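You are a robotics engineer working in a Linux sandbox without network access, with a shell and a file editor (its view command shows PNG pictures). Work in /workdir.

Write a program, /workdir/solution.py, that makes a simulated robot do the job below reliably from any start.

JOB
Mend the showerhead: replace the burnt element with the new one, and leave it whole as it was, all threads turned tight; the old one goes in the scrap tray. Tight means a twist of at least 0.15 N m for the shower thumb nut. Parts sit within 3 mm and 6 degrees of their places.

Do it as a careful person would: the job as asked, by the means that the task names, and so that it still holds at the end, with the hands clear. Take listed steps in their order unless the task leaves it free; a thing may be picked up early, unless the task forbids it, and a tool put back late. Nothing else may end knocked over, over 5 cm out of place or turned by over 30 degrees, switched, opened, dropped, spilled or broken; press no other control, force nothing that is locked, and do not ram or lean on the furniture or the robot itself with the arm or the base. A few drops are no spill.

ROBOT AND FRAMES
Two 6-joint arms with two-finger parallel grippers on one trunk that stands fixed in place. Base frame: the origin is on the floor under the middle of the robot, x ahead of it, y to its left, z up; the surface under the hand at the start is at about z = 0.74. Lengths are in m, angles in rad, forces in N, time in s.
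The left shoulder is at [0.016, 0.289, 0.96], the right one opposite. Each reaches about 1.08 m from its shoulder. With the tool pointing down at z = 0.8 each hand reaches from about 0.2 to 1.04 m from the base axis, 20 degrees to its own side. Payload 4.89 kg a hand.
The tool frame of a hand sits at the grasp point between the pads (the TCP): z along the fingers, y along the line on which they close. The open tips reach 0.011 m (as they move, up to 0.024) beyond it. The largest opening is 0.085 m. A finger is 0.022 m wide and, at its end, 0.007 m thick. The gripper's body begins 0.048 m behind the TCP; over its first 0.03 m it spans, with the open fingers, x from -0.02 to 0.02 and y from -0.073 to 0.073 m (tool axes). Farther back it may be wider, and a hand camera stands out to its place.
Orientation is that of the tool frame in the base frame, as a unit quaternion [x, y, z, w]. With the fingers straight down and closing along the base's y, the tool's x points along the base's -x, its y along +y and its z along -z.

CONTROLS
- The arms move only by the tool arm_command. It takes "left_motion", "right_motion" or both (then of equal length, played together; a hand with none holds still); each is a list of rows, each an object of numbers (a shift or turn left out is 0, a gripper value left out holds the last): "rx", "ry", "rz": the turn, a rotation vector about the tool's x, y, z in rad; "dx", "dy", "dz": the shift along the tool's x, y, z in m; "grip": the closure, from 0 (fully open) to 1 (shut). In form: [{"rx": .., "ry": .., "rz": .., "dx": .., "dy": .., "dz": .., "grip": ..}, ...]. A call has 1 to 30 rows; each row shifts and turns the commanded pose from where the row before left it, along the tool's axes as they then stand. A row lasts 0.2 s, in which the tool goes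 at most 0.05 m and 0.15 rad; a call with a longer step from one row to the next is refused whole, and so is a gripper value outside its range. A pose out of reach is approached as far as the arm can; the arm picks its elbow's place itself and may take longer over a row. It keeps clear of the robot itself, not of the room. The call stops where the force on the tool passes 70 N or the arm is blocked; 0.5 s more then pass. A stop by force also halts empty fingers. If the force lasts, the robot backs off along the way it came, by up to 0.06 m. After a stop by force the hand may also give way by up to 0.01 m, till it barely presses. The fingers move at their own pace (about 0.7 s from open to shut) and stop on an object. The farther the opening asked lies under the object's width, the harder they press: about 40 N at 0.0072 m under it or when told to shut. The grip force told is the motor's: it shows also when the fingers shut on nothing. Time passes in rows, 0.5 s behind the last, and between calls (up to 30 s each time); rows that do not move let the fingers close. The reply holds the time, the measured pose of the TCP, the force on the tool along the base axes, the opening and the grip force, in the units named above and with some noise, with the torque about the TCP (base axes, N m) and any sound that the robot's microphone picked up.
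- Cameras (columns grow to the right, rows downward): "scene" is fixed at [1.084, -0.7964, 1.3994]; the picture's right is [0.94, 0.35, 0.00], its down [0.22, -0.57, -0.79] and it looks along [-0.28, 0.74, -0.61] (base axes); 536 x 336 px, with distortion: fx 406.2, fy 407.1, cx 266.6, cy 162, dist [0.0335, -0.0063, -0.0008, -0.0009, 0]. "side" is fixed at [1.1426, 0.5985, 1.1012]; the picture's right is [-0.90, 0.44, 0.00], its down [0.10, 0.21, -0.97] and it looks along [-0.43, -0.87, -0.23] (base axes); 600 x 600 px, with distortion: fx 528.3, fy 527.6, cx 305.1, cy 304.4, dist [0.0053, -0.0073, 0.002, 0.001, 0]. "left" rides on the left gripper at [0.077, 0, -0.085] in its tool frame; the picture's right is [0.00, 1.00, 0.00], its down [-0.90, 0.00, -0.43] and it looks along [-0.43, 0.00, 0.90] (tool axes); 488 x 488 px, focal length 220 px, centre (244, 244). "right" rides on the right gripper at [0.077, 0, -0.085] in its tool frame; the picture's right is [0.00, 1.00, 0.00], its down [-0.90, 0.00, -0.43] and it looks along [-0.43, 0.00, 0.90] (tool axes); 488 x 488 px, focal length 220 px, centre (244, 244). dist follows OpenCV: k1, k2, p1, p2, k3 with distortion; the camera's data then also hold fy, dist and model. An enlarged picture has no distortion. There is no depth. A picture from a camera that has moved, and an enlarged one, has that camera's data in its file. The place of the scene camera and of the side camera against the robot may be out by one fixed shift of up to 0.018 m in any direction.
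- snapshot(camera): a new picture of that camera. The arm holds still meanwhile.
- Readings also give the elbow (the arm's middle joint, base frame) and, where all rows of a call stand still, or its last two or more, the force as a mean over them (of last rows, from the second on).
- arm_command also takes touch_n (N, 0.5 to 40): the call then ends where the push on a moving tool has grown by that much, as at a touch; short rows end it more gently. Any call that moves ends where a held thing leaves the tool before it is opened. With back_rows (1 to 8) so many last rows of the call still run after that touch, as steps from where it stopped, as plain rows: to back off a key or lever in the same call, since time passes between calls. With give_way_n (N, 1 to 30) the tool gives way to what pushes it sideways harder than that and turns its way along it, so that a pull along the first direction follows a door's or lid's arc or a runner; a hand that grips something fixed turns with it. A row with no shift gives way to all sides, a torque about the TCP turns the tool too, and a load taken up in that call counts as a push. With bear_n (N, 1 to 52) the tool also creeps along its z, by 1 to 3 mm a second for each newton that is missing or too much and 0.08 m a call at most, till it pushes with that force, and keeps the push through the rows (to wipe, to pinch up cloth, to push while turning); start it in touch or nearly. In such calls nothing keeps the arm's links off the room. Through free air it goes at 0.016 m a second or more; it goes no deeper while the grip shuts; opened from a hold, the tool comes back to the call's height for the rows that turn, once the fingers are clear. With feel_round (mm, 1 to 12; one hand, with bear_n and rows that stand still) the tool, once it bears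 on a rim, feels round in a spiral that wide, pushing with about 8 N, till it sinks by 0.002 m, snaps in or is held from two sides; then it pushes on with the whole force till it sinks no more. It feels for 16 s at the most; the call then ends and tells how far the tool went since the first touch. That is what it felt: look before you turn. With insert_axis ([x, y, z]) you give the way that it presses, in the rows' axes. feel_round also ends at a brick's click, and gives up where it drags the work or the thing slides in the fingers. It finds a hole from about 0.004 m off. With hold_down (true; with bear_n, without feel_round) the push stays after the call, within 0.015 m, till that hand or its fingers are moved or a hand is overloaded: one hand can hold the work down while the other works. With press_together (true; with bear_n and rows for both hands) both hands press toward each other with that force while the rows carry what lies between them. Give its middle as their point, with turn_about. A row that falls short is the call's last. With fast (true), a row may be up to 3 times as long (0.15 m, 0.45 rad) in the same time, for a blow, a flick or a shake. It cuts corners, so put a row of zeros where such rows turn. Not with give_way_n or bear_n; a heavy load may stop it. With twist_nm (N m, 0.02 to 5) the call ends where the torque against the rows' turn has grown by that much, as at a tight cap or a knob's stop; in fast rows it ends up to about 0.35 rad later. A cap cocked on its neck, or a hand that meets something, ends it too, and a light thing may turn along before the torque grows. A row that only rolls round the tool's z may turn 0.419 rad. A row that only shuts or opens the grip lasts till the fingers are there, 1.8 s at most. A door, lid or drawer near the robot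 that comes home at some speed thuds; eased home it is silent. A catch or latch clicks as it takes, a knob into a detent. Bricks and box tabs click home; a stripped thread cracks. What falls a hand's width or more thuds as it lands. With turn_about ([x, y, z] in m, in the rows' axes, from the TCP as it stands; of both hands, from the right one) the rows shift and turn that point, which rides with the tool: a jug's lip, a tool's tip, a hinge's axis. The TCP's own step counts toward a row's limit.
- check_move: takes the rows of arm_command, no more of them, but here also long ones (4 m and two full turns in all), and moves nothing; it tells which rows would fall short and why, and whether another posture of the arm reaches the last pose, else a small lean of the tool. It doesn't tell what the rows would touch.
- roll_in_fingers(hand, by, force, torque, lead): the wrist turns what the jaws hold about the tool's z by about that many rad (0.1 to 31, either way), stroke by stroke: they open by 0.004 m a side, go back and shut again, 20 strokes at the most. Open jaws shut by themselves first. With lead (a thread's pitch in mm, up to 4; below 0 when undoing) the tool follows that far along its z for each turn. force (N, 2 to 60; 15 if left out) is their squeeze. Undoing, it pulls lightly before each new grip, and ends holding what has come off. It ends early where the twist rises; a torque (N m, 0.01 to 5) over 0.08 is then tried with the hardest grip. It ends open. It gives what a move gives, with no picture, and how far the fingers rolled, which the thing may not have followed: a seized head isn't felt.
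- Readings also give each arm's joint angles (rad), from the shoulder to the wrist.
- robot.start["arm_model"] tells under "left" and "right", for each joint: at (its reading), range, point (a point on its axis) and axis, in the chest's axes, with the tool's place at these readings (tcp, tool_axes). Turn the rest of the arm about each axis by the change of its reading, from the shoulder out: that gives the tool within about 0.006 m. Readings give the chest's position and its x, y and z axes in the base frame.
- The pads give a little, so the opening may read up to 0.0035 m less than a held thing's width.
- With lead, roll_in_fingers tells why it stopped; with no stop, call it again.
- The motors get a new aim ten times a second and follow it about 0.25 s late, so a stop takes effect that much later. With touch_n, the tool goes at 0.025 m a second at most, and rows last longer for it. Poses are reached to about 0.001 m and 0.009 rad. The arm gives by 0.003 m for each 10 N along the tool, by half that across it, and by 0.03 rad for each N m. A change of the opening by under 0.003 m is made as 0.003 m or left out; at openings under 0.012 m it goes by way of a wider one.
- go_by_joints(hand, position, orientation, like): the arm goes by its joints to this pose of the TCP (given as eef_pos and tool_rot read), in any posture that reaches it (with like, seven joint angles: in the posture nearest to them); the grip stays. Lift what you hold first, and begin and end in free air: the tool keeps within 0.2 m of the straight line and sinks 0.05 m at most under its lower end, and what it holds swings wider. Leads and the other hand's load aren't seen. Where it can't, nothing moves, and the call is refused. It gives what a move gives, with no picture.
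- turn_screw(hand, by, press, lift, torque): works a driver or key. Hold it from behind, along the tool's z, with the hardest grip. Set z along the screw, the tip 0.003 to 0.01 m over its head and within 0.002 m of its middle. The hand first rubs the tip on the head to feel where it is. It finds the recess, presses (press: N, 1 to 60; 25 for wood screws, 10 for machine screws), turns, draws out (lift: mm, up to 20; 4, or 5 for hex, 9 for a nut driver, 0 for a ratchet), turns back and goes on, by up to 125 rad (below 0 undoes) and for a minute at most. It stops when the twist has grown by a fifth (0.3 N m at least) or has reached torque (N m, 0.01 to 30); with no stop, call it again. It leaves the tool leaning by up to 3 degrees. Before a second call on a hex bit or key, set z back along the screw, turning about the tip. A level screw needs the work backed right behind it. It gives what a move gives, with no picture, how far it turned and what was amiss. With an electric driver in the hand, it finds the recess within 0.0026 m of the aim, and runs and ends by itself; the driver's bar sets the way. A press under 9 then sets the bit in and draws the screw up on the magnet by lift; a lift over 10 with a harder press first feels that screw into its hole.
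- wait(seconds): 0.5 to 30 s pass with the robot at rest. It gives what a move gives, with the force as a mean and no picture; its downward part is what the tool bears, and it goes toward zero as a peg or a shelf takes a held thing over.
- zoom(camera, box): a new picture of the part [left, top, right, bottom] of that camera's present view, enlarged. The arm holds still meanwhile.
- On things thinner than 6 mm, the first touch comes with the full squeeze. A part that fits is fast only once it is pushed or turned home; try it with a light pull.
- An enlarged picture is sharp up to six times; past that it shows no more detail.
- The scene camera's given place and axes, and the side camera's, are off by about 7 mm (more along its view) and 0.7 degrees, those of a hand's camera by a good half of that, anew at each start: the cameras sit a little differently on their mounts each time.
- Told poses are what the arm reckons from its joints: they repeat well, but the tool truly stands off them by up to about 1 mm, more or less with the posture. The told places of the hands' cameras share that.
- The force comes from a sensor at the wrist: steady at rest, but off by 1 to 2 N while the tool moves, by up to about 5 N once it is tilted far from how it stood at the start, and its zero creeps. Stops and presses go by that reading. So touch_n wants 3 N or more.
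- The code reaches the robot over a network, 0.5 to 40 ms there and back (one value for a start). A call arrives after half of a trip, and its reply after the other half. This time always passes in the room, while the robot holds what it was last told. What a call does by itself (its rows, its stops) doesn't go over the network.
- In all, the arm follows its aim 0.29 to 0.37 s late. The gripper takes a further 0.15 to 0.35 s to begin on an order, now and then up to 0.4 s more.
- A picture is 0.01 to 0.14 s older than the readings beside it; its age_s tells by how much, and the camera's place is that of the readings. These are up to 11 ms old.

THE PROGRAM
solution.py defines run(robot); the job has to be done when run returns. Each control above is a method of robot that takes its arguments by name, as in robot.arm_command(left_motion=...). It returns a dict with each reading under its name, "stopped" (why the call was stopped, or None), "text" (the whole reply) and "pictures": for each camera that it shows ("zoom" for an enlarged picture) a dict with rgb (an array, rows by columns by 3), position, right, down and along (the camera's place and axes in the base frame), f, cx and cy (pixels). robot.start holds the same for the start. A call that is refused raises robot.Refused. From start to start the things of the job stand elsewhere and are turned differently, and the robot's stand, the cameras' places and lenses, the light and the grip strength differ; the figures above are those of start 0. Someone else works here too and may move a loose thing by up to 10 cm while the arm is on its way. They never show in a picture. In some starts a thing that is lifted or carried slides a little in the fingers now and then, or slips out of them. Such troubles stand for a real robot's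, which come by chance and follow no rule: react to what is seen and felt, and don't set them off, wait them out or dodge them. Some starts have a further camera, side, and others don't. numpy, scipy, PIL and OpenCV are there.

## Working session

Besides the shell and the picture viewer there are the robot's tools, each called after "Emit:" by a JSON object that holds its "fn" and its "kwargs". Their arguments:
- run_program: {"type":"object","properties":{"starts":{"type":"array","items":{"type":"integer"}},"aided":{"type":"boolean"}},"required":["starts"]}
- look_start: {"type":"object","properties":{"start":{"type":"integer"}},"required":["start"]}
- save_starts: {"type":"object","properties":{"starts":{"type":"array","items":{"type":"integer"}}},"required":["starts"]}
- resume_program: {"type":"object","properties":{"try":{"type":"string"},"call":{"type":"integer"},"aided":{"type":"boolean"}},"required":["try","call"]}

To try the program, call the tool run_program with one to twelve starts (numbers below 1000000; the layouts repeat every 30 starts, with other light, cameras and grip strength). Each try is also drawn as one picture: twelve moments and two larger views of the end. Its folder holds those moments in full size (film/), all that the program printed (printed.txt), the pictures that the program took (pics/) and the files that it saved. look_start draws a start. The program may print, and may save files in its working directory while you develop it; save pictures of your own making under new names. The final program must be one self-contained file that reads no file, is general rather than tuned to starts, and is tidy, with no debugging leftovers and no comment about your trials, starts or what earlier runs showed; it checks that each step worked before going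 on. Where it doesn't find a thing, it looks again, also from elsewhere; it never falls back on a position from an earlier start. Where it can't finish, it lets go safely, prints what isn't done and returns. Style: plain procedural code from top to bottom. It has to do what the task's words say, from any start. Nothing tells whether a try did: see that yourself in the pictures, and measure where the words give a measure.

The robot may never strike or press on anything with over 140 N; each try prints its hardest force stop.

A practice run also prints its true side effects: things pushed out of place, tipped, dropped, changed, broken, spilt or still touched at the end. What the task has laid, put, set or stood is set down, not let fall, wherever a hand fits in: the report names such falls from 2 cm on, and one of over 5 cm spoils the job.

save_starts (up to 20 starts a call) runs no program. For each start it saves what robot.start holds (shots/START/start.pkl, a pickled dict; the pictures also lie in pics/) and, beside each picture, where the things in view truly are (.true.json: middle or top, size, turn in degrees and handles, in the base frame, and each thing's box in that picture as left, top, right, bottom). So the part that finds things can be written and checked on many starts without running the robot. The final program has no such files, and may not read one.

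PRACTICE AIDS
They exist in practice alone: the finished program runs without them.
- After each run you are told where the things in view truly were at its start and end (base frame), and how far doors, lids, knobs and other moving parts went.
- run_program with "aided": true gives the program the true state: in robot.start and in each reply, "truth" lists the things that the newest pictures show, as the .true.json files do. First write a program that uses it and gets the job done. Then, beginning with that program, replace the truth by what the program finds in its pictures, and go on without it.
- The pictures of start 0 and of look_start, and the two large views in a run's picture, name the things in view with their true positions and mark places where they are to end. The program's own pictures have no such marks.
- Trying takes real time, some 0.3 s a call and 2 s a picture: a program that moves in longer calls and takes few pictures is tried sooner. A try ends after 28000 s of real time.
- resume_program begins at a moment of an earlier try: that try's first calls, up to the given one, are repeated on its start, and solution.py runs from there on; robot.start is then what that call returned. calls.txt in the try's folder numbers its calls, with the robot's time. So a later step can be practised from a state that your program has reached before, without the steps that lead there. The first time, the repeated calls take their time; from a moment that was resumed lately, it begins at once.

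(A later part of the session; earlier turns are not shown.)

```bash
cd /workdir && ls && cat src/a_head.py src/b_see.py
```

```text
__pycache__
dev
m.png
m2.png
mont.py
pics
runs
shots
solution.py
src
start0
"""Mend the showerhead: take it apart, swap the element, build it up again, scrap the old one.

From the bottom, the rod in the body carries: element, heating chamber, water spreader, spray
rose, sealing washer and thumb nut.  The right hand does the repair; it presses on the nut while
turning it, which keeps the body from turning along.  The left hand takes the burnt element to
the scrap tray if that is too far for the right one.  Lengths are in m and angles in rad.
"""
import cv2
import numpy as np
from scipy.optimize import least_squares
from scipy.spatial.transform import Rotation


class Trouble(Exception):
    """A step went wrong; it may be tried again."""


# ---------------------------------------------------------------- the kit and the robot

def ring(radius, z, count=60, x=0.0, lobes=0.0):
    """Points and tangents of a level circle; lobes is the depth of twelve grip flutes."""
    a = np.arange(count) * 2 * np.pi / count
    r, slope = radius + lobes * np.cos(12 * a), -12 * lobes * np.sin(12 * a)
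    c, s = np.cos(a), np.sin(a)
    tangents = np.c_[slope * c - r * s, slope * s + r * c, 0 * a]
    return np.c_[x + r * c, r * s, z + 0 * a, tangents / np.linalg.norm(tangents, axis=1, keepdims=True)]


def rectangle(half_x, half_y, z):
    """Points and tangents of a level rectangle."""
    rows = []
    for side in (-1, 1):
        rows += [(x, side * half_y, z, 1, 0, 0) for x in np.arange(0.0006 - half_x, half_x, 0.0008)]
        rows += [(side * half_x, y, z, 0, 1, 0) for y in np.arange(0.0006 - half_y, half_y, 0.0008)]
    return np.array(rows)


# A shape stands on its origin, its foot.  seat: the height of that over the board when fitted.
# width: its size between the pads.  tips: how far over its foot the finger tips take it.
# play: how far it may tilt and still slide down the rod.  squeeze: the opening asked, if not shut.
# rings: edges that look the same however it is turned.  keys: edges that repeat every `period`.
# solid: cylinders (radius, bottom, top) that hide what is behind them.
ELEMENT = dict(
    radius=0.023, height=0.033, seat=0.030, width=0.023, tips=0.016, play=0.05, period=np.pi,
    rings=np.r_[ring(0.009, 0.033), ring(0.0040, 0.033, 30)],
    keys=np.r_[rectangle(0.022, 0.0075, 0.005), ring(0.0034, 0.005, 24, 0.017), ring(0.0034, 0.005, 24, -0.017)],
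    solid=[(0.012, 0.005, 0.029), (0.009, 0.029, 0.033)])
SHAPES = {
    'new element': ELEMENT,
    'burnt element': ELEMENT,
    'chamber': dict(
        radius=0.0285, height=0.040, seat=0.030, width=0.057, tips=0.024, play=0.06,
        rings=np.r_[ring(0.0281, 0.040, 90), ring(0.0285, 0.0, 90), ring(0.004, 0.040, 30)],
        solid=[(0.0285, 0.0, 0.040)]),
    'spreader': dict(
        radius=0.024, height=0.008, seat=0.070, width=0.047, tips=0.0015, play=0.1,
        rings=np.r_[ring(0.024, 0.008, 90), ring(0.024, 0.0, 90), ring(0.0041, 0.008, 30)],
        solid=[(0.024, 0.0, 0.008)]),
    'rose': dict(
        radius=0.058, height=0.064, seat=0.034, width=0.028, tips=0.0535, play=0.04,
        solid=[(0.058, 0.0, 0.012), (0.052, 0.012, 0.03), (0.048, 0.03, 0.051), (0.014, 0.051, 0.064)]),
    'washer': dict(
        radius=0.0115, height=0.005, seat=0.098, width=0.023, tips=0.001, play=0.15, squeeze=0.0205,
        rings=np.r_[ring(0.0115, 0.005), ring(0.0115, 0.0), ring(0.0042, 0.005, 30)],
        solid=[(0.0115, 0.0, 0.005)]),
    'nut': dict(
        radius=0.015, height=0.016, seat=0.103, width=0.030, tips=0.002, play=0.05, period=np.pi / 6,
        rings=np.r_[ring(0.0134, 0.016), ring(0.0143, 0.0)],
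        keys=np.r_[ring(0.0134, 0.016, 144, lobes=0.0006), ring(0.0143, 0.0, 144, lobes=0.0006)],
        solid=[(0.0137, 0.0, 0.016)]),
    'body': dict(
        radius=0.058, height=0.1087, seat=0.0, period=np.pi,
        rings=np.r_[ring(0.0582, 0.040, 120), ring(0.0542, 0.040, 120), ring(0.002, 0.1087, 24)],
        keys=np.r_[ring(0.0018, 0.041, 16, 0.017), ring(0.0018, 0.041, 16, -0.017)],
        solid=[]),
}
COVERS = ['chamber', 'spreader', 'rose', 'washer', 'nut']          # what sits over the element
HOLE_RINGS = ((0.021, 16), (0.028, 24), (0.035, 24), (0.042, 32))  # the rose's spray holes
HOLES = np.concatenate([ring(r, 0.051, n)[:, :3] for r, n in HOLE_RINGS])
TRAY_SIZE, TRAY_FLOOR, TRAY_RIM = (0.09, 0.11), 0.004, 0.022
THREAD, LEAD = 0.005, 0.001 / (2 * np.pi)     # the length of the nut's thread, and its advance per rad
TIGHT = 0.24                                  # N m, with a margin over the 0.15 that is asked
BOARD_LEVEL = 0.748                           # roughly; it is measured by touch

BASES = {'left': np.array([0.06, 0.42]), 'right': np.array([0.06, -0.42])}
RESTS = {'left': [0.5, 0.45, 1.12, 0.0, 0.0], 'right': [0.5, -0.45, 1.12, 0.0, 0.0]}
REACH = 0.88                                  # from an arm's base, with the tool pointing down
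SIDEWAYS = -np.pi / 2                         # the working yaw; it keeps the camera off the leaflet
UP = np.array([0.0, 0.0, 1.0])

# How far a fit may stray from its first guess: three shifts and three turns.
STANDING = np.array([0.02, 0.02, 1e-5, 1e-5, 1e-5, 0.3])
IN_HAND = np.array([0.005, 0.005, 0.003, 0.1, 0.1, 0.3])
LOOSELY = np.array([0.02, 0.02, 0.004, 0.02, 0.02, 0.3])


def spin(yaw):
    return Rotation.from_euler('z', yaw).as_matrix()


def yaw_of(axes):
    return np.arctan2(axes[1, 0], axes[0, 0])


def wrapped(angle, period):
    return (angle + period / 2) % period - period / 2


def span_from(hand, place):
    return np.linalg.norm(place[..., :2] - BASES[hand], axis=-1)


def tip_reach(gap):
    """How far the finger tips stand beyond the TCP at this opening."""
    return np.sqrt(0.057 ** 2 - (gap / 2 - 0.005) ** 2) - 0.0325


# ---------------------------------------------------------------- measuring in a picture

def make_view(picture, fix, blockers=()):
    """A picture with its camera's corrected place; blockers tell which points lie in the hand."""
    axes = np.stack([picture[k] for k in ('right', 'down', 'along')], 1)
    return dict(picture=picture, rgb=picture['rgb'].astype(np.float32), blockers=list(blockers),
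                eye=picture['position'] + axes @ fix[:3], axes=axes @ Rotation.from_rotvec(fix[3:]).as_matrix(),
                f=picture['f'], centre=np.array([picture['cx'], picture['cy']]))


def project(view, points):
    local = (points - view['eye']) @ view['axes']
    return local[..., :2] / np.maximum(local[..., 2:], 1e-3) * view['f'] + view['centre']


def onto_level(view, pixels, z):
    rays = np.c_[(pixels - view['centre']) / view['f'], np.ones(len(pixels))] @ view['axes'].T
    return view['eye'] + rays * ((z - view['eye'][2]) / rays[:, 2:])


def sample(image, pixels):
    """The image at a two-dimensional array of pixel places; zero outside it."""
    return cv2.remap(image, pixels.astype(np.float32), None, cv2.INTER_LINEAR)


def solid_blocker(name, foot, axes, margin):
    def inside(points):
        local = (points - foot) @ axes
        r, z = np.hypot(local[..., 0], local[..., 1]), local[..., 2]
        hit = np.zeros(r.shape, bool)
        for radius, bottom, top in SHAPES[name]['solid']:
            hit |= (r < radius + margin) & (z > bottom - margin) & (z < top + margin)
        return hit
    return inside


def finger_blocker(tcp, tool, gap):
    def inside(points):
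        x, y, z = np.moveaxis(np.abs((points - tcp) @ tool + [0, 0, 1]), -1, 0)
        outer = gap / 2 + np.where(z < 1.008, 0.04, 0.011)
        return (x < 0.014) & (y > gap / 2 - 0.001) & (y < outer) & (z < 1.001 + tip_reach(gap))
    return inside


def visible_edges(view, name, edges, foot, axes):
    """Those edges of a shape that the camera can see, with their normals in the picture."""
    points = edges[:, :3] @ axes.T + foot
    pixels = project(view, points)
    tangents = project(view, points + 0.0002 * edges[:, 3:] @ axes.T) - pixels
    normals = tangents[:, ::-1] * [1, -1] / np.linalg.norm(tangents, axis=1, keepdims=True)
    sight = points[:, None] + (view['eye'] - points)[:, None] * np.linspace(0.006, 0.8, 70)[:, None]
    seen = ((pixels > 5) & (pixels < np.array(view['rgb'].shape[1::-1]) - 6)).all(1)
    for inside in view['blockers'] + [solid_blocker(name, foot, axes, -0.0003)]:
        seen &= ~inside(sight).any(1)
    return edges[seen, :3], normals[seen]


def edge_strength(view, pixels, normals):
    """How steeply the picture changes across and along these normals at these pixel places."""
    if 'slopes' not in view:
        image = cv2.GaussianBlur(np.log(view['rgb'] + 30), (0, 0), 1.8)
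        gy, gx = np.gradient(image, axis=(0, 1))
        view['slopes'] = np.stack([(gx * gx).mean(2), (gx * gy).mean(2), (gy * gy).mean(2)], -1)
    xx, xy, yy = np.moveaxis(sample(view['slopes'], pixels), -1, 0)
    nx, ny = normals[..., 0], normals[..., 1]
    across = np.maximum(xx * nx * nx + 2 * xy * nx * ny + yy * ny * ny, 0)
    return np.sqrt(across), np.sqrt(np.maximum(xx + yy - across, 0))


def edge_score(view, pixels, normals):
    """For each row of pixel places, how well the picture has edges there with these normals."""
    across, along = edge_strength(view, pixels, normals)
    return ((across - 1.5 * along) / (np.hypot(across, along) + 0.02)).mean(-1)


def moved(foot, axes, change):
    return foot + change[:3], Rotation.from_rotvec(change[3:]).as_matrix() @ axes


def robust(misses):
    """Misses in pixels, with the large ones softened, weighted like a dozen independent ones."""
    return np.sign(misses) * np.sqrt(np.log1p((misses / 0.8) ** 2) * 12 / max(len(misses), 12))


def refine(view, name, edges, foot, axes, slack):
    """Pull a shape onto the nearest edges.  Gives its pose and the share of its edges that were met."""
    image = cv2.GaussianBlur(np.log(view['rgb'] + 30), (0, 0), 0.9)
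    change = np.zeros(6)
    for width in (4.0, 3.0, 2.0):
        pose = moved(foot, axes, change)
        points, normals = visible_edges(view, name, edges, *pose)
        if len(points) < 20:
            return foot, axes, 0.0
        pixels = project(view, points @ pose[1].T + pose[0])
        steps = np.arange(-2 * width, 2 * width + 0.1, 0.25)
        line = sample(image, pixels[:, None] + normals[:, None] * steps[:, None])
        slope = np.linalg.norm(line[:, 4:] - line[:, :-4], axis=2)
        peak = np.where((slope[:, 1:-1] >= slope[:, :-2]) & (slope[:, 1:-1] >= slope[:, 2:]), slope[:, 1:-1], 0)
        best = (np.sqrt(peak) * np.exp(-(steps[3:-3] / width) ** 2 / 2)).argmax(1)
        target = pixels + normals * steps[3:-3][best, None]
        strong = peak[np.arange(len(best)), best] > 0.025

        def misses(change):
            place, turn = moved(foot, axes, change)
            return ((project(view, points @ turn.T + place) - target) * normals).sum(1)

        change = least_squares(lambda x: np.r_[robust(misses(x)[strong]), x / slack], change,
                               x_scale=slack, max_nfev=12).x
    across, along = edge_strength(view, target[None], normals)
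    near = np.abs(misses(change)) < 0.0004 * view['f'] / np.linalg.norm(foot - view['eye'])
    return (*moved(foot, axes, change), np.mean(strong & near & (across > 2.5 * along)))


def best_turn(view, name, foot, axes):
    """The turn about its own axis at which a shape's keys meet the picture best, with its score."""
    shape, found = SHAPES[name], [(-1.0, 0.0)]
    for yaw in np.arange(-shape['period'] / 2, shape['period'] / 2, 0.035):
        turn = axes @ spin(yaw)
        points, normals = visible_edges(view, name, shape['keys'], foot, turn)
        if len(points) >= 12:
            found.append((edge_score(view, project(view, points @ turn.T + foot)[None], normals)[0], yaw))
    score, yaw = max(found)
    return axes @ spin(yaw), score


def best_shifts(view, name, edges, foot, axes, span, count):
    """The level shifts of up to span at which these edges meet the picture best."""
    points, normals = visible_edges(view, name, edges, foot, axes)
    if len(points) < 20:
        return []
    steps = np.arange(-span, span, max(2 * np.linalg.norm(foot - view['eye']) / view['f'], span / 45))
    shifts = np.stack(np.meshgrid(steps, steps, [0.0]), -1).reshape(-1, 3)
    score = edge_score(view, project(view, points @ axes.T + foot + shifts[:, None]), normals)
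    grid = score.reshape(len(steps), -1).astype(np.float32)
    peaks = np.flatnonzero(grid == cv2.dilate(grid, np.ones((5, 5))))
    return shifts[peaks[np.argsort(-score[peaks])[:count]]]


def fit_outline(view, name, foot, axes, span, slack):
    """Pose of a shape near the given one, and the share of its edges that the picture confirms."""
    shape, found = SHAPES[name], [(foot, axes, 0.0)]
    for shift in best_shifts(view, name, shape['rings'], foot, axes, span, 3):
        place, turn, share = refine(view, name, shape['rings'], foot + shift, axes, slack)
        if 'keys' in shape:
            turn = best_turn(view, name, place, turn)[0]
            edges = shape['keys'] if name == 'nut' else np.r_[shape['rings'], shape['keys']]
            place, turn, share = refine(view, name, edges, place, turn, slack)
        found.append((place, turn, share))
    return max(found, key=lambda fit: fit[2])


def dark_dots(view):
    grey = cv2.GaussianBlur(view['rgb'].mean(2), (0, 0), 0.7)
    ground = cv2.morphologyEx(grey, cv2.MORPH_CLOSE, cv2.getStructuringElement(cv2.MORPH_ELLIPSE, (17, 17)))
    dark = 1 - grey / (ground + 1)
    _, _, boxes, middles = cv2.connectedComponentsWithStats(((dark > 0.25) & (ground > 40)).astype(np.uint8))
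    w, h, area = boxes[:, 2:].T
    return middles[(area >= 6) & (area <= 170) & (np.maximum(w, h) < 1.8 * np.minimum(w, h)) & (area > 0.6 * w * h)]


def fit_rose(view, name, foot, axes, span, slack):
    """Pose of the rose from its spray holes, the share of them found, and the pairs (hole, pixel)."""
    dots = dark_dots(view)
    if len(dots) < 20:
        return foot, axes, 0.0, None
    steps = np.arange(-span, span, 0.0008)
    middles = foot[:2] + np.stack(np.meshgrid(steps, steps), -1).reshape(-1, 2)
    best = (-1.0, None)
    for lift in np.arange(-3, 3.1, 0.5) * slack[2]:
        flat = onto_level(view, dots, foot[2] + HOLES[0, 2] + lift)[:, :2]
        level = middles + (middles - view['eye'][:2]) * lift / (foot[2] + HOLES[0, 2] - view['eye'][2])
        radii = np.linalg.norm(flat - level[:, None], axis=2)
        off = np.abs(radii[..., None] - [r for r, _ in HOLE_RINGS]).min(2)
        votes = np.exp(-(off / 0.0007) ** 2).sum(1)
        if votes.max() > best[0]:
            best = (votes.max(), np.r_[level[votes.argmax()], foot[2] + lift])

    def pairs(place, turn, within):
        gaps = np.linalg.norm(project(view, HOLES @ turn.T + place)[:, None] - dots, axis=2)
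        near = gaps.min(1) < within * view['f'] / np.linalg.norm(place - view['eye'])
        return HOLES[near], dots[gaps.argmin(1)[near]], near.sum() - 0.02 * gaps.min(1)[near].sum()

    foot = best[1]
    axes = max((axes @ spin(yaw) for yaw in np.arange(-np.pi / 8, np.pi / 8, 0.015)),
               key=lambda turn: pairs(foot, turn, 0.0015)[2])
    change = np.zeros(6)
    for within in (0.0025, 0.0015, 0.0006):
        holes, pixels, _ = pairs(*moved(foot, axes, change), within)

        def misses(change):
            place, turn = moved(foot, axes, change)
            return np.r_[3 * robust((project(view, holes @ turn.T + place) - pixels).ravel()), change / slack]

        change = least_squares(misses, change, x_scale=slack).x
    return (*moved(foot, axes, change), len(holes) / len(HOLES), (holes, pixels))


def camera_fix(sightings, foot, axes):
    """The hand camera's error on its mount, from pictures of the resting rose at several wrist angles."""
    def misses(x):
        turn, place = spin(x[8]) @ axes, foot + [x[6], x[7], 0]
        off = [(project(make_view(picture, x[:6]), holes @ turn.T + place) - pixels).ravel()
               for picture, holes, pixels in sightings]
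        return np.concatenate(off + [x[:3] / 0.008, x[3:6] / 0.012])

    result = least_squares(misses, np.zeros(9), x_scale=1e-3)
    return result.x[:6], foot + [*result.x[6:8], 0], np.sqrt(np.mean(result.fun ** 2))
```

```bash
cd /workdir && cat src/c_top.py src/d_move.py src/e_find.py
```

```text
# ---------------------------------------------------------------- the board, seen from above

CELL = 0.002
GRID = np.stack(np.meshgrid(np.arange(0.5, 1.1, CELL), np.arange(-0.8, 0.5, CELL), indexing='ij'), -1)


def disc(radius):
    return cv2.getStructuringElement(cv2.MORPH_ELLIPSE, (2 * round(radius / CELL) + 1,) * 2)


def patches(mask, least):
    """The connected parts of a mask that cover at least that area, the largest first."""
    count, labels, boxes, _ = cv2.connectedComponentsWithStats(mask.astype(np.uint8), connectivity=4)
    order = sorted(range(1, count), key=lambda k: -boxes[k, 4])
    return [labels == k for k in order if boxes[k, 4] * CELL ** 2 >= least]


def top_view(view, level):
    """The picture laid onto a level: its colours, and what of it the fingers leave in sight."""
    pixels = project(view, np.dstack([GRID, np.full(GRID.shape[:2], level)]))
    shade = np.log(sample(cv2.GaussianBlur(view['rgb'], (0, 0), 0.7), pixels) + 12)
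    return shade, ((pixels > 3) & (pixels < view['centre'] * [1.98, 1.15])).all(2)


def read_board(view, level):
    """Masks of the bare wood and of the things that lie on it."""
    shade, seen = top_view(view, level)
    tint = shade - shade.mean(2, keepdims=True)
    wood = np.median(tint[seen & (tint[..., 0] - tint[..., 2] > 0.2)], 0)
    gx, gy = np.gradient(cv2.GaussianBlur(shade, (0, 0), 0.8), axis=(0, 1))
    edges = np.sqrt((gx ** 2 + gy ** 2).mean(2))
    plain = seen & (np.linalg.norm(tint - wood, axis=2) < 0.6 * np.linalg.norm(wood)) & (edges < 0.06)
    plain = cv2.morphologyEx(plain.astype(np.uint8), cv2.MORPH_OPEN, disc(0.004))
    pieces = patches(plain, 0.003)
    if not pieces:
        raise Trouble('the repair board is not in view')
    board = cv2.fillConvexPoly(0 * plain, cv2.convexHull(cv2.findNonZero(pieces[0].astype(np.uint8))), 1)
    things = cv2.morphologyEx(board & ~np.any(pieces, 0), cv2.MORPH_OPEN, disc(0.008))
    return (board > 0) & (things == 0), things > 0


def read_tray(view, level):
    """The middle of the red scrap tray, or None."""
    shade, seen = top_view(view, level + TRAY_RIM)
    red = seen & (shade[..., 0] - shade[..., 1] - 2 * np.maximum(shade[..., 1] - shade[..., 2], 0) > 0.3)
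    for patch in patches(cv2.morphologyEx(red.astype(np.uint8), cv2.MORPH_CLOSE, disc(0.004)), 0.003):
        outline = cv2.convexHull(GRID[patch].astype(np.float32))
        middle, size, _ = cv2.minAreaRect(outline)
        if np.abs(np.sort(size) - TRAY_SIZE).max() < 0.015 and cv2.contourArea(outline) > 0.88 * np.prod(size):
            return np.r_[middle, level]
    return None


# ---------------------------------------------------------------- moving
# An aim is x, y, z, yaw and lean of a TCP; with no lean its fingers point straight down.

def call(job, control, **arguments):
    try:
        job['now'].update(getattr(job['robot'], control)(**arguments))
    except job['robot'].Refused as refusal:
        raise Trouble(f'{control} was refused: {refusal}')
    return job['now']


def tool_axes(aim):
    return spin(aim[3]) @ np.diag([-1.0, 1.0, -1.0]) @ Rotation.from_euler('y', aim[4]).as_matrix()


def pose(job, hand):
    now = job['now']
    return np.array(now[hand + '_eef_pos']), Rotation.from_quat(now[hand + '_tool_rot']).as_matrix()


def gap_of(job, hand):
    return job['now'][hand + '_finger_gap']


def middle_yaw(job, hand):
    """The yaw at which the wrist is in the middle of its range."""
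    return job['now'][hand + '_joint angles'][0]


def measured_aim(job, hand):
    tcp, tool = pose(job, hand)
    middle = middle_yaw(job, hand)
    return np.r_[tcp, middle + wrapped(yaw_of(-tool) - middle, 2 * np.pi), np.arcsin(tool[2, 0])]


def shifted(aim, x=0.0, y=0.0, z=0.0, yaw=0.0):
    return aim + [x, y, z, yaw, 0.0]


def plan_rows(start, legs, step):
    """Rows along legs, each an aim or a finger opening, and the aim after each row."""
    rows, aims = [], [start]
    for leg in legs:
        if np.isscalar(leg):
            rows.append({'grip': float(np.clip(1 - leg / 0.085, 0, 1))})
            aims.append(aims[-1])
            continue
        way = leg - aims[-1]
        turn_step = 0.4 if leg[4] == aims[-1][4] == 0 and np.linalg.norm(way[:3]) < 0.0015 else 0.14
        count = int(np.ceil(max(np.linalg.norm(way[:3]) / step, np.linalg.norm(way[3:]) / turn_step, 1)))
        for aim in np.linspace(aims[-1], leg, count + 1)[1:]:
            tool = tool_axes(aims[-1])
            row = np.r_[tool.T @ (aim - aims[-1])[:3], Rotation.from_matrix(tool.T @ tool_axes(aim)).as_rotvec()]
            rows.append(dict(zip(('dx', 'dy', 'dz', 'rx', 'ry', 'rz'), row.round(7).tolist())))
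            aims.append(aim)
    return rows, aims


def check_hold(job, hand):
    held = job['held']
    if held and held['hand'] == hand and not -0.008 < gap_of(job, hand) - SHAPES[held['name']]['width'] < 0.002:
        job['held'] = None
        raise Trouble(f"the {held['name']} is not between the fingers")


def move(job, hand, *legs, step=0.04, **guard):
    """Go along the legs.  With a guard (touch_n or twist_nm), tells whether that ended the move."""
    rows, aims = plan_rows(job['aim'][hand], legs, step)
    for first in range(0, len(rows), 30):
        stopped = call(job, 'arm_command', **{hand + '_motion': rows[first:first + 30]}, **guard)['stopped']
        path = aims[first:first + 31]
        job['aim'][hand] = path[-1]
        if stopped:
            here = measured_aim(job, hand)
            line = np.linspace(path[:-1], path[1:], 50).reshape(-1, 5)
            job['aim'][hand] = line[np.linalg.norm((line - here) * [1, 1, 1, 0.1, 0.1], axis=1).argmin()]
            job['aim'][hand][2] = here[2]
        check_hold(job, hand)
        if stopped and not guard:
            raise Trouble(f'the {hand} hand was {stopped}')
        if stopped:
            return True
    return False


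def settle(job, hand, aim):
    """Make a short move that ends exactly at the aim, whatever went before."""
    call(job, 'go_by_joints', hand=hand, position=aim[:3].tolist(), like=job['now'][hand + '_joint angles'],
         orientation=Rotation.from_matrix(tool_axes(aim)).as_quat().tolist())
    job['aim'][hand] = aim
    check_hold(job, hand)


def lower(job, hand, z, step=0.003):
    """Go down to z or to a touch.  Gives the height reached."""
    goal = np.r_[job['aim'][hand][:2], z, job['aim'][hand][3:]]
    move(job, hand, goal, step=step, touch_n=5)
    return pose(job, hand)[0][2]


def clear_height(job):
    """The TCP height at which the fingers, or what they hold, pass over the showerhead."""
    held = job['held']
    return job['level'] + (max(0.120 - held['foot'][2], 0.155) if held else 0.155)


def rise(job, hand, step=0.04):
    aim = job['aim'][hand]
    if aim[2] < clear_height(job) - 0.001:
        move(job, hand, shifted(aim, z=clear_height(job) - aim[2]), step=step)


def rest(job, hand):
    """Take the hand up and back over the leaflet, out of the way."""
    home = np.array(RESTS[hand])
    if not np.allclose(job['aim'][hand], home):
        rise(job, hand)
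        x, y = job['aim'][hand][:2]
        move(job, hand, np.r_[min(x, 0.68), y, home[2:]], home)


def travel(job, hand, place, yaw=SIDEWAYS, z=None, lean=0.0):
    """Bring the TCP over a place, at the clear height or at z, by a way that is free."""
    rest(job, 'left' if hand == 'right' else 'right')
    rise(job, hand)
    goal = np.r_[place[:2], z or clear_height(job), yaw, lean]
    if job['aim'][hand][0] < 0.6:
        move(job, hand, np.r_[0.68, goal[1], RESTS[hand][2:]], goal)
    elif np.abs(goal - job['aim'][hand]).max() > 0.01:
        move(job, hand, goal)
    settle(job, hand, goal)


# ---------------------------------------------------------------- finding things

def picture_view(job, hand, picture):
    blocker = finger_blocker(*pose(job, hand), gap_of(job, hand))
    return make_view(picture, job['fix'][hand], [blocker])


def look_round(job, hand):
    return picture_view(job, hand, call(job, 'snapshot', camera=hand)['pictures'][hand])


def look_at(job, hand, point, radius):
    """An enlarged view of what lies within radius of a point."""
    tcp, tool = pose(job, hand)
    camera = job['cameras'][hand]
    local = ((point - tcp) @ tool - camera['eye']) @ camera['axes']
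    size = 2 * camera['centre']
    half = np.clip(camera['f'] * radius / local[2], size[0] / 12, size[0] / 2)
    middle = np.clip(camera['centre'] + camera['f'] * local[:2] / local[2], half, size - half)
    box = np.r_[middle - half, middle + half].round().astype(int).tolist()
    return picture_view(job, hand, call(job, 'zoom', camera=hand, box=box)['pictures']['zoom'])


def colour_fits(view, name, foot, axes):
    """Tell apart parts on the board that have like outlines, by the colour of their tops."""
    top = ring(0.0068, SHAPES[name]['height'], 24)[:, :3] @ axes.T + foot
    red, green, _ = np.median(sample(view['rgb'], project(view, top)[None])[0], 0)
    bright = green > 1.3 * np.median(view['rgb'][..., 1])
    return {'washer': red > 1.6 * green, 'new element': bright, 'burnt element': not bright}.get(name, True)


def measure(job, hand, name, foot, axes, span, slack):
    """Look at a part that is within span of the given pose.  Gives its foot and axes, or None."""
    shape = SHAPES[name]
    view = look_at(job, hand, foot + axes[:, 2] * shape['height'] / 2, 1.25 * shape['radius'] + span + 0.006)
    foot, axes, share = (fit_rose if name == 'rose' else fit_outline)(view, name, foot, axes, span, slack)[:3]
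    on_board = foot[2] < job['level'] + 0.01
    return (foot, axes) if share > 0.45 and (not on_board or colour_fits(view, name, foot, axes)) else None


def survey(job, y=-0.15):
    """Look down on the whole board.  Gives the view and the mask of the things on it."""
    travel(job, 'right', [0.76, y], yaw=0.0, z=job['level'] + 0.41)
    view = look_round(job, 'right')
    job['bare'], things = read_board(view, job['level'])
    tray = read_tray(view, job['level'])
    if tray is not None:
        job['tray'] = tray
    return view, things


def outline_on_board(view, name, foot, level):
    """Mask of the board that a standing part covers or hides."""
    shape, mask = SHAPES[name], np.zeros(GRID.shape[:2], bool)
    for radius, bottom, top in shape['solid'] + [(shape['radius'], 0.0, 0.04 if name == 'body' else 0.005)]:
        for z in foot[2] + np.linspace(bottom, top, 4):
            scale = (view['eye'][2] - level) / (view['eye'][2] - z)
            middle = view['eye'][:2] + (foot[:2] - view['eye'][:2]) * scale
            mask |= np.linalg.norm(GRID - middle, axis=2) < radius * scale + 0.007
    return mask


def candidates(job, name, y):
    """Places of the things on the board that could be this part, the likeliest first."""
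    view, things = survey(job, y)
    others = {n: foot for n, foot in job['places'].items() if n != name}
    if name == 'body':
        others = {n: foot for n, foot in others.items() if n not in job['fitted']}
    known = np.zeros_like(things)
    for other, foot in others.items():
        known |= outline_on_board(view, other, foot, job['level'])
    if job['tray'] is not None:
        known |= np.linalg.norm(GRID - job['tray'][:2], axis=2) < 0.075
    near_known = cv2.dilate(known.astype(np.uint8), disc(0.004)) > 0
    shape, found = SHAPES[name], []
    for patch in patches(cv2.morphologyEx((things & ~known).astype(np.uint8), cv2.MORPH_OPEN, disc(0.006)), 0.0003):
        middle = np.r_[GRID[patch].mean(0), job['level']]
        middle += (view['eye'] - middle) * [1, 1, 0] * shape['height'] / 2 / (view['eye'][2] - job['level'])
        misfit = abs(np.log(np.sqrt(patch.sum() / np.pi) * CELL / (shape['radius'] + 0.006)))
        if misfit < 0.7:
            found.append((misfit + near_known[patch].any(), middle))
    return [middle for _, middle in sorted(found, key=lambda pair: pair[0])[:3]]


def search(job, name, inspect):
    """Inspect the last known place of a thing, then likely places seen from several viewpoints."""
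    if name in job['places']:
        found = inspect(job['places'][name], 0.012)
        if found:
            return found
    for y in (-0.15, -0.4, 0.0):
        for place in candidates(job, name, y):
            found = inspect(place, 0.035)
            if found:
                return found
    raise Trouble(f'the {name} was not found')


def hover(job, hand, place):
    """Bring the hand over a place, or as near to that as it reaches."""
    nearer = min(REACH / span_from(hand, place), 1.0)
    travel(job, hand, BASES[hand] + (place[:2] - BASES[hand]) * nearer)


def seat_of(job, name):
    return job['places']['body'] + UP * SHAPES[name]['seat']


def measure_body(job, place, span):
    """Find the rod by the rose's holes or by the body's rim.  Gives the body's foot and axes, or None."""
    for mark in ('rose', 'body') if 'rose' in job['fitted'] else ('body', 'rose'):
        foot = np.r_[place[:2], job['level'] + SHAPES[mark]['seat']]
        found = measure(job, 'right', mark, foot, np.eye(3), span, STANDING if job['calibrated'] else LOOSELY)
        if found:
            job['places']['body'] = np.r_[found[0][:2], job['level']]
            job['places'].update({name: seat_of(job, name) for name in job['fitted']})
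            return job['places']['body'], found[1]
    return None


def find_body(job):
    def inspect(place, span):
        hover(job, 'right', place)
        return measure_body(job, place, span)
    return search(job, 'body', inspect)


def find_loose(job, hand, name):
    """Find a part that stands on the board.  Gives its foot and axes."""
    def inspect(place, span):
        hover(job, hand, place)
        return measure(job, hand, name, np.r_[place[:2], job['level']], np.eye(3), span, STANDING)
    foot, axes = search(job, name, inspect)
    job['places'][name] = foot
    return foot, axes


def find_on_rod(job, name):
    """Gives the foot and axes of a part if it sits on its seat as the topmost one, else None."""
    find_body(job)
    found = measure(job, 'right', name, seat_of(job, name), np.eye(3), 0.004, STANDING)
    job['fitted'] = [other for other in job['fitted'] if other != name]
    if found:
        job['fitted'].append(name)
        job['places'][name] = found[0]
    return found


def find_tray(job):
    for y in (0.0, -0.15, -0.4):
        if job['tray'] is None:
            survey(job, y)
    if job['tray'] is None:
        raise Trouble('the scrap tray was not found')


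def free_spot(job, name):
    """A place on the board for this part that leaves room for those still to come off the rod."""
    survey(job)
    bare = job['bare'].copy()
    from_rod = np.linalg.norm(GRID - job['places']['body'][:2], axis=2)
    hull = cv2.convexHull(cv2.findNonZero(bare.astype(np.uint8)))
    board = cv2.fillConvexPoly(np.zeros(bare.shape, np.uint8), hull, 1)
    from_edge = cv2.distanceTransform(board, cv2.DIST_L2, 5) * CELL
    for part in sorted(set(job['fitted'] + [name]), key=lambda part: (-SHAPES[part]['radius'], part)):
        radius = max(SHAPES[part]['radius'], SHAPES[part]['width'] / 2 + 0.012)
        from_things = cv2.distanceTransform((bare | (board == 0)).astype(np.uint8), cv2.DIST_L2, 5) * CELL
        room = np.min([from_things - radius, 2 * (from_edge - radius), from_rod - 0.085 - radius], 0)
        hands = BASES if part == 'burnt element' else ['right']
        usable = np.all([span_from(hand, GRID) < REACH - 0.02 for hand in hands], 0)
        merit = np.where(usable, np.minimum(room, 0.045) - 0.03 * from_rod, -1)
        best = np.unravel_index(merit.argmax(), merit.shape)
        if part == name and room[best] > 0.005:
            return np.r_[GRID[best], job['level']]
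        bare &= np.linalg.norm(GRID - GRID[best], axis=2) > radius
    raise Trouble(f'there is no room on the board for the {name}')
```

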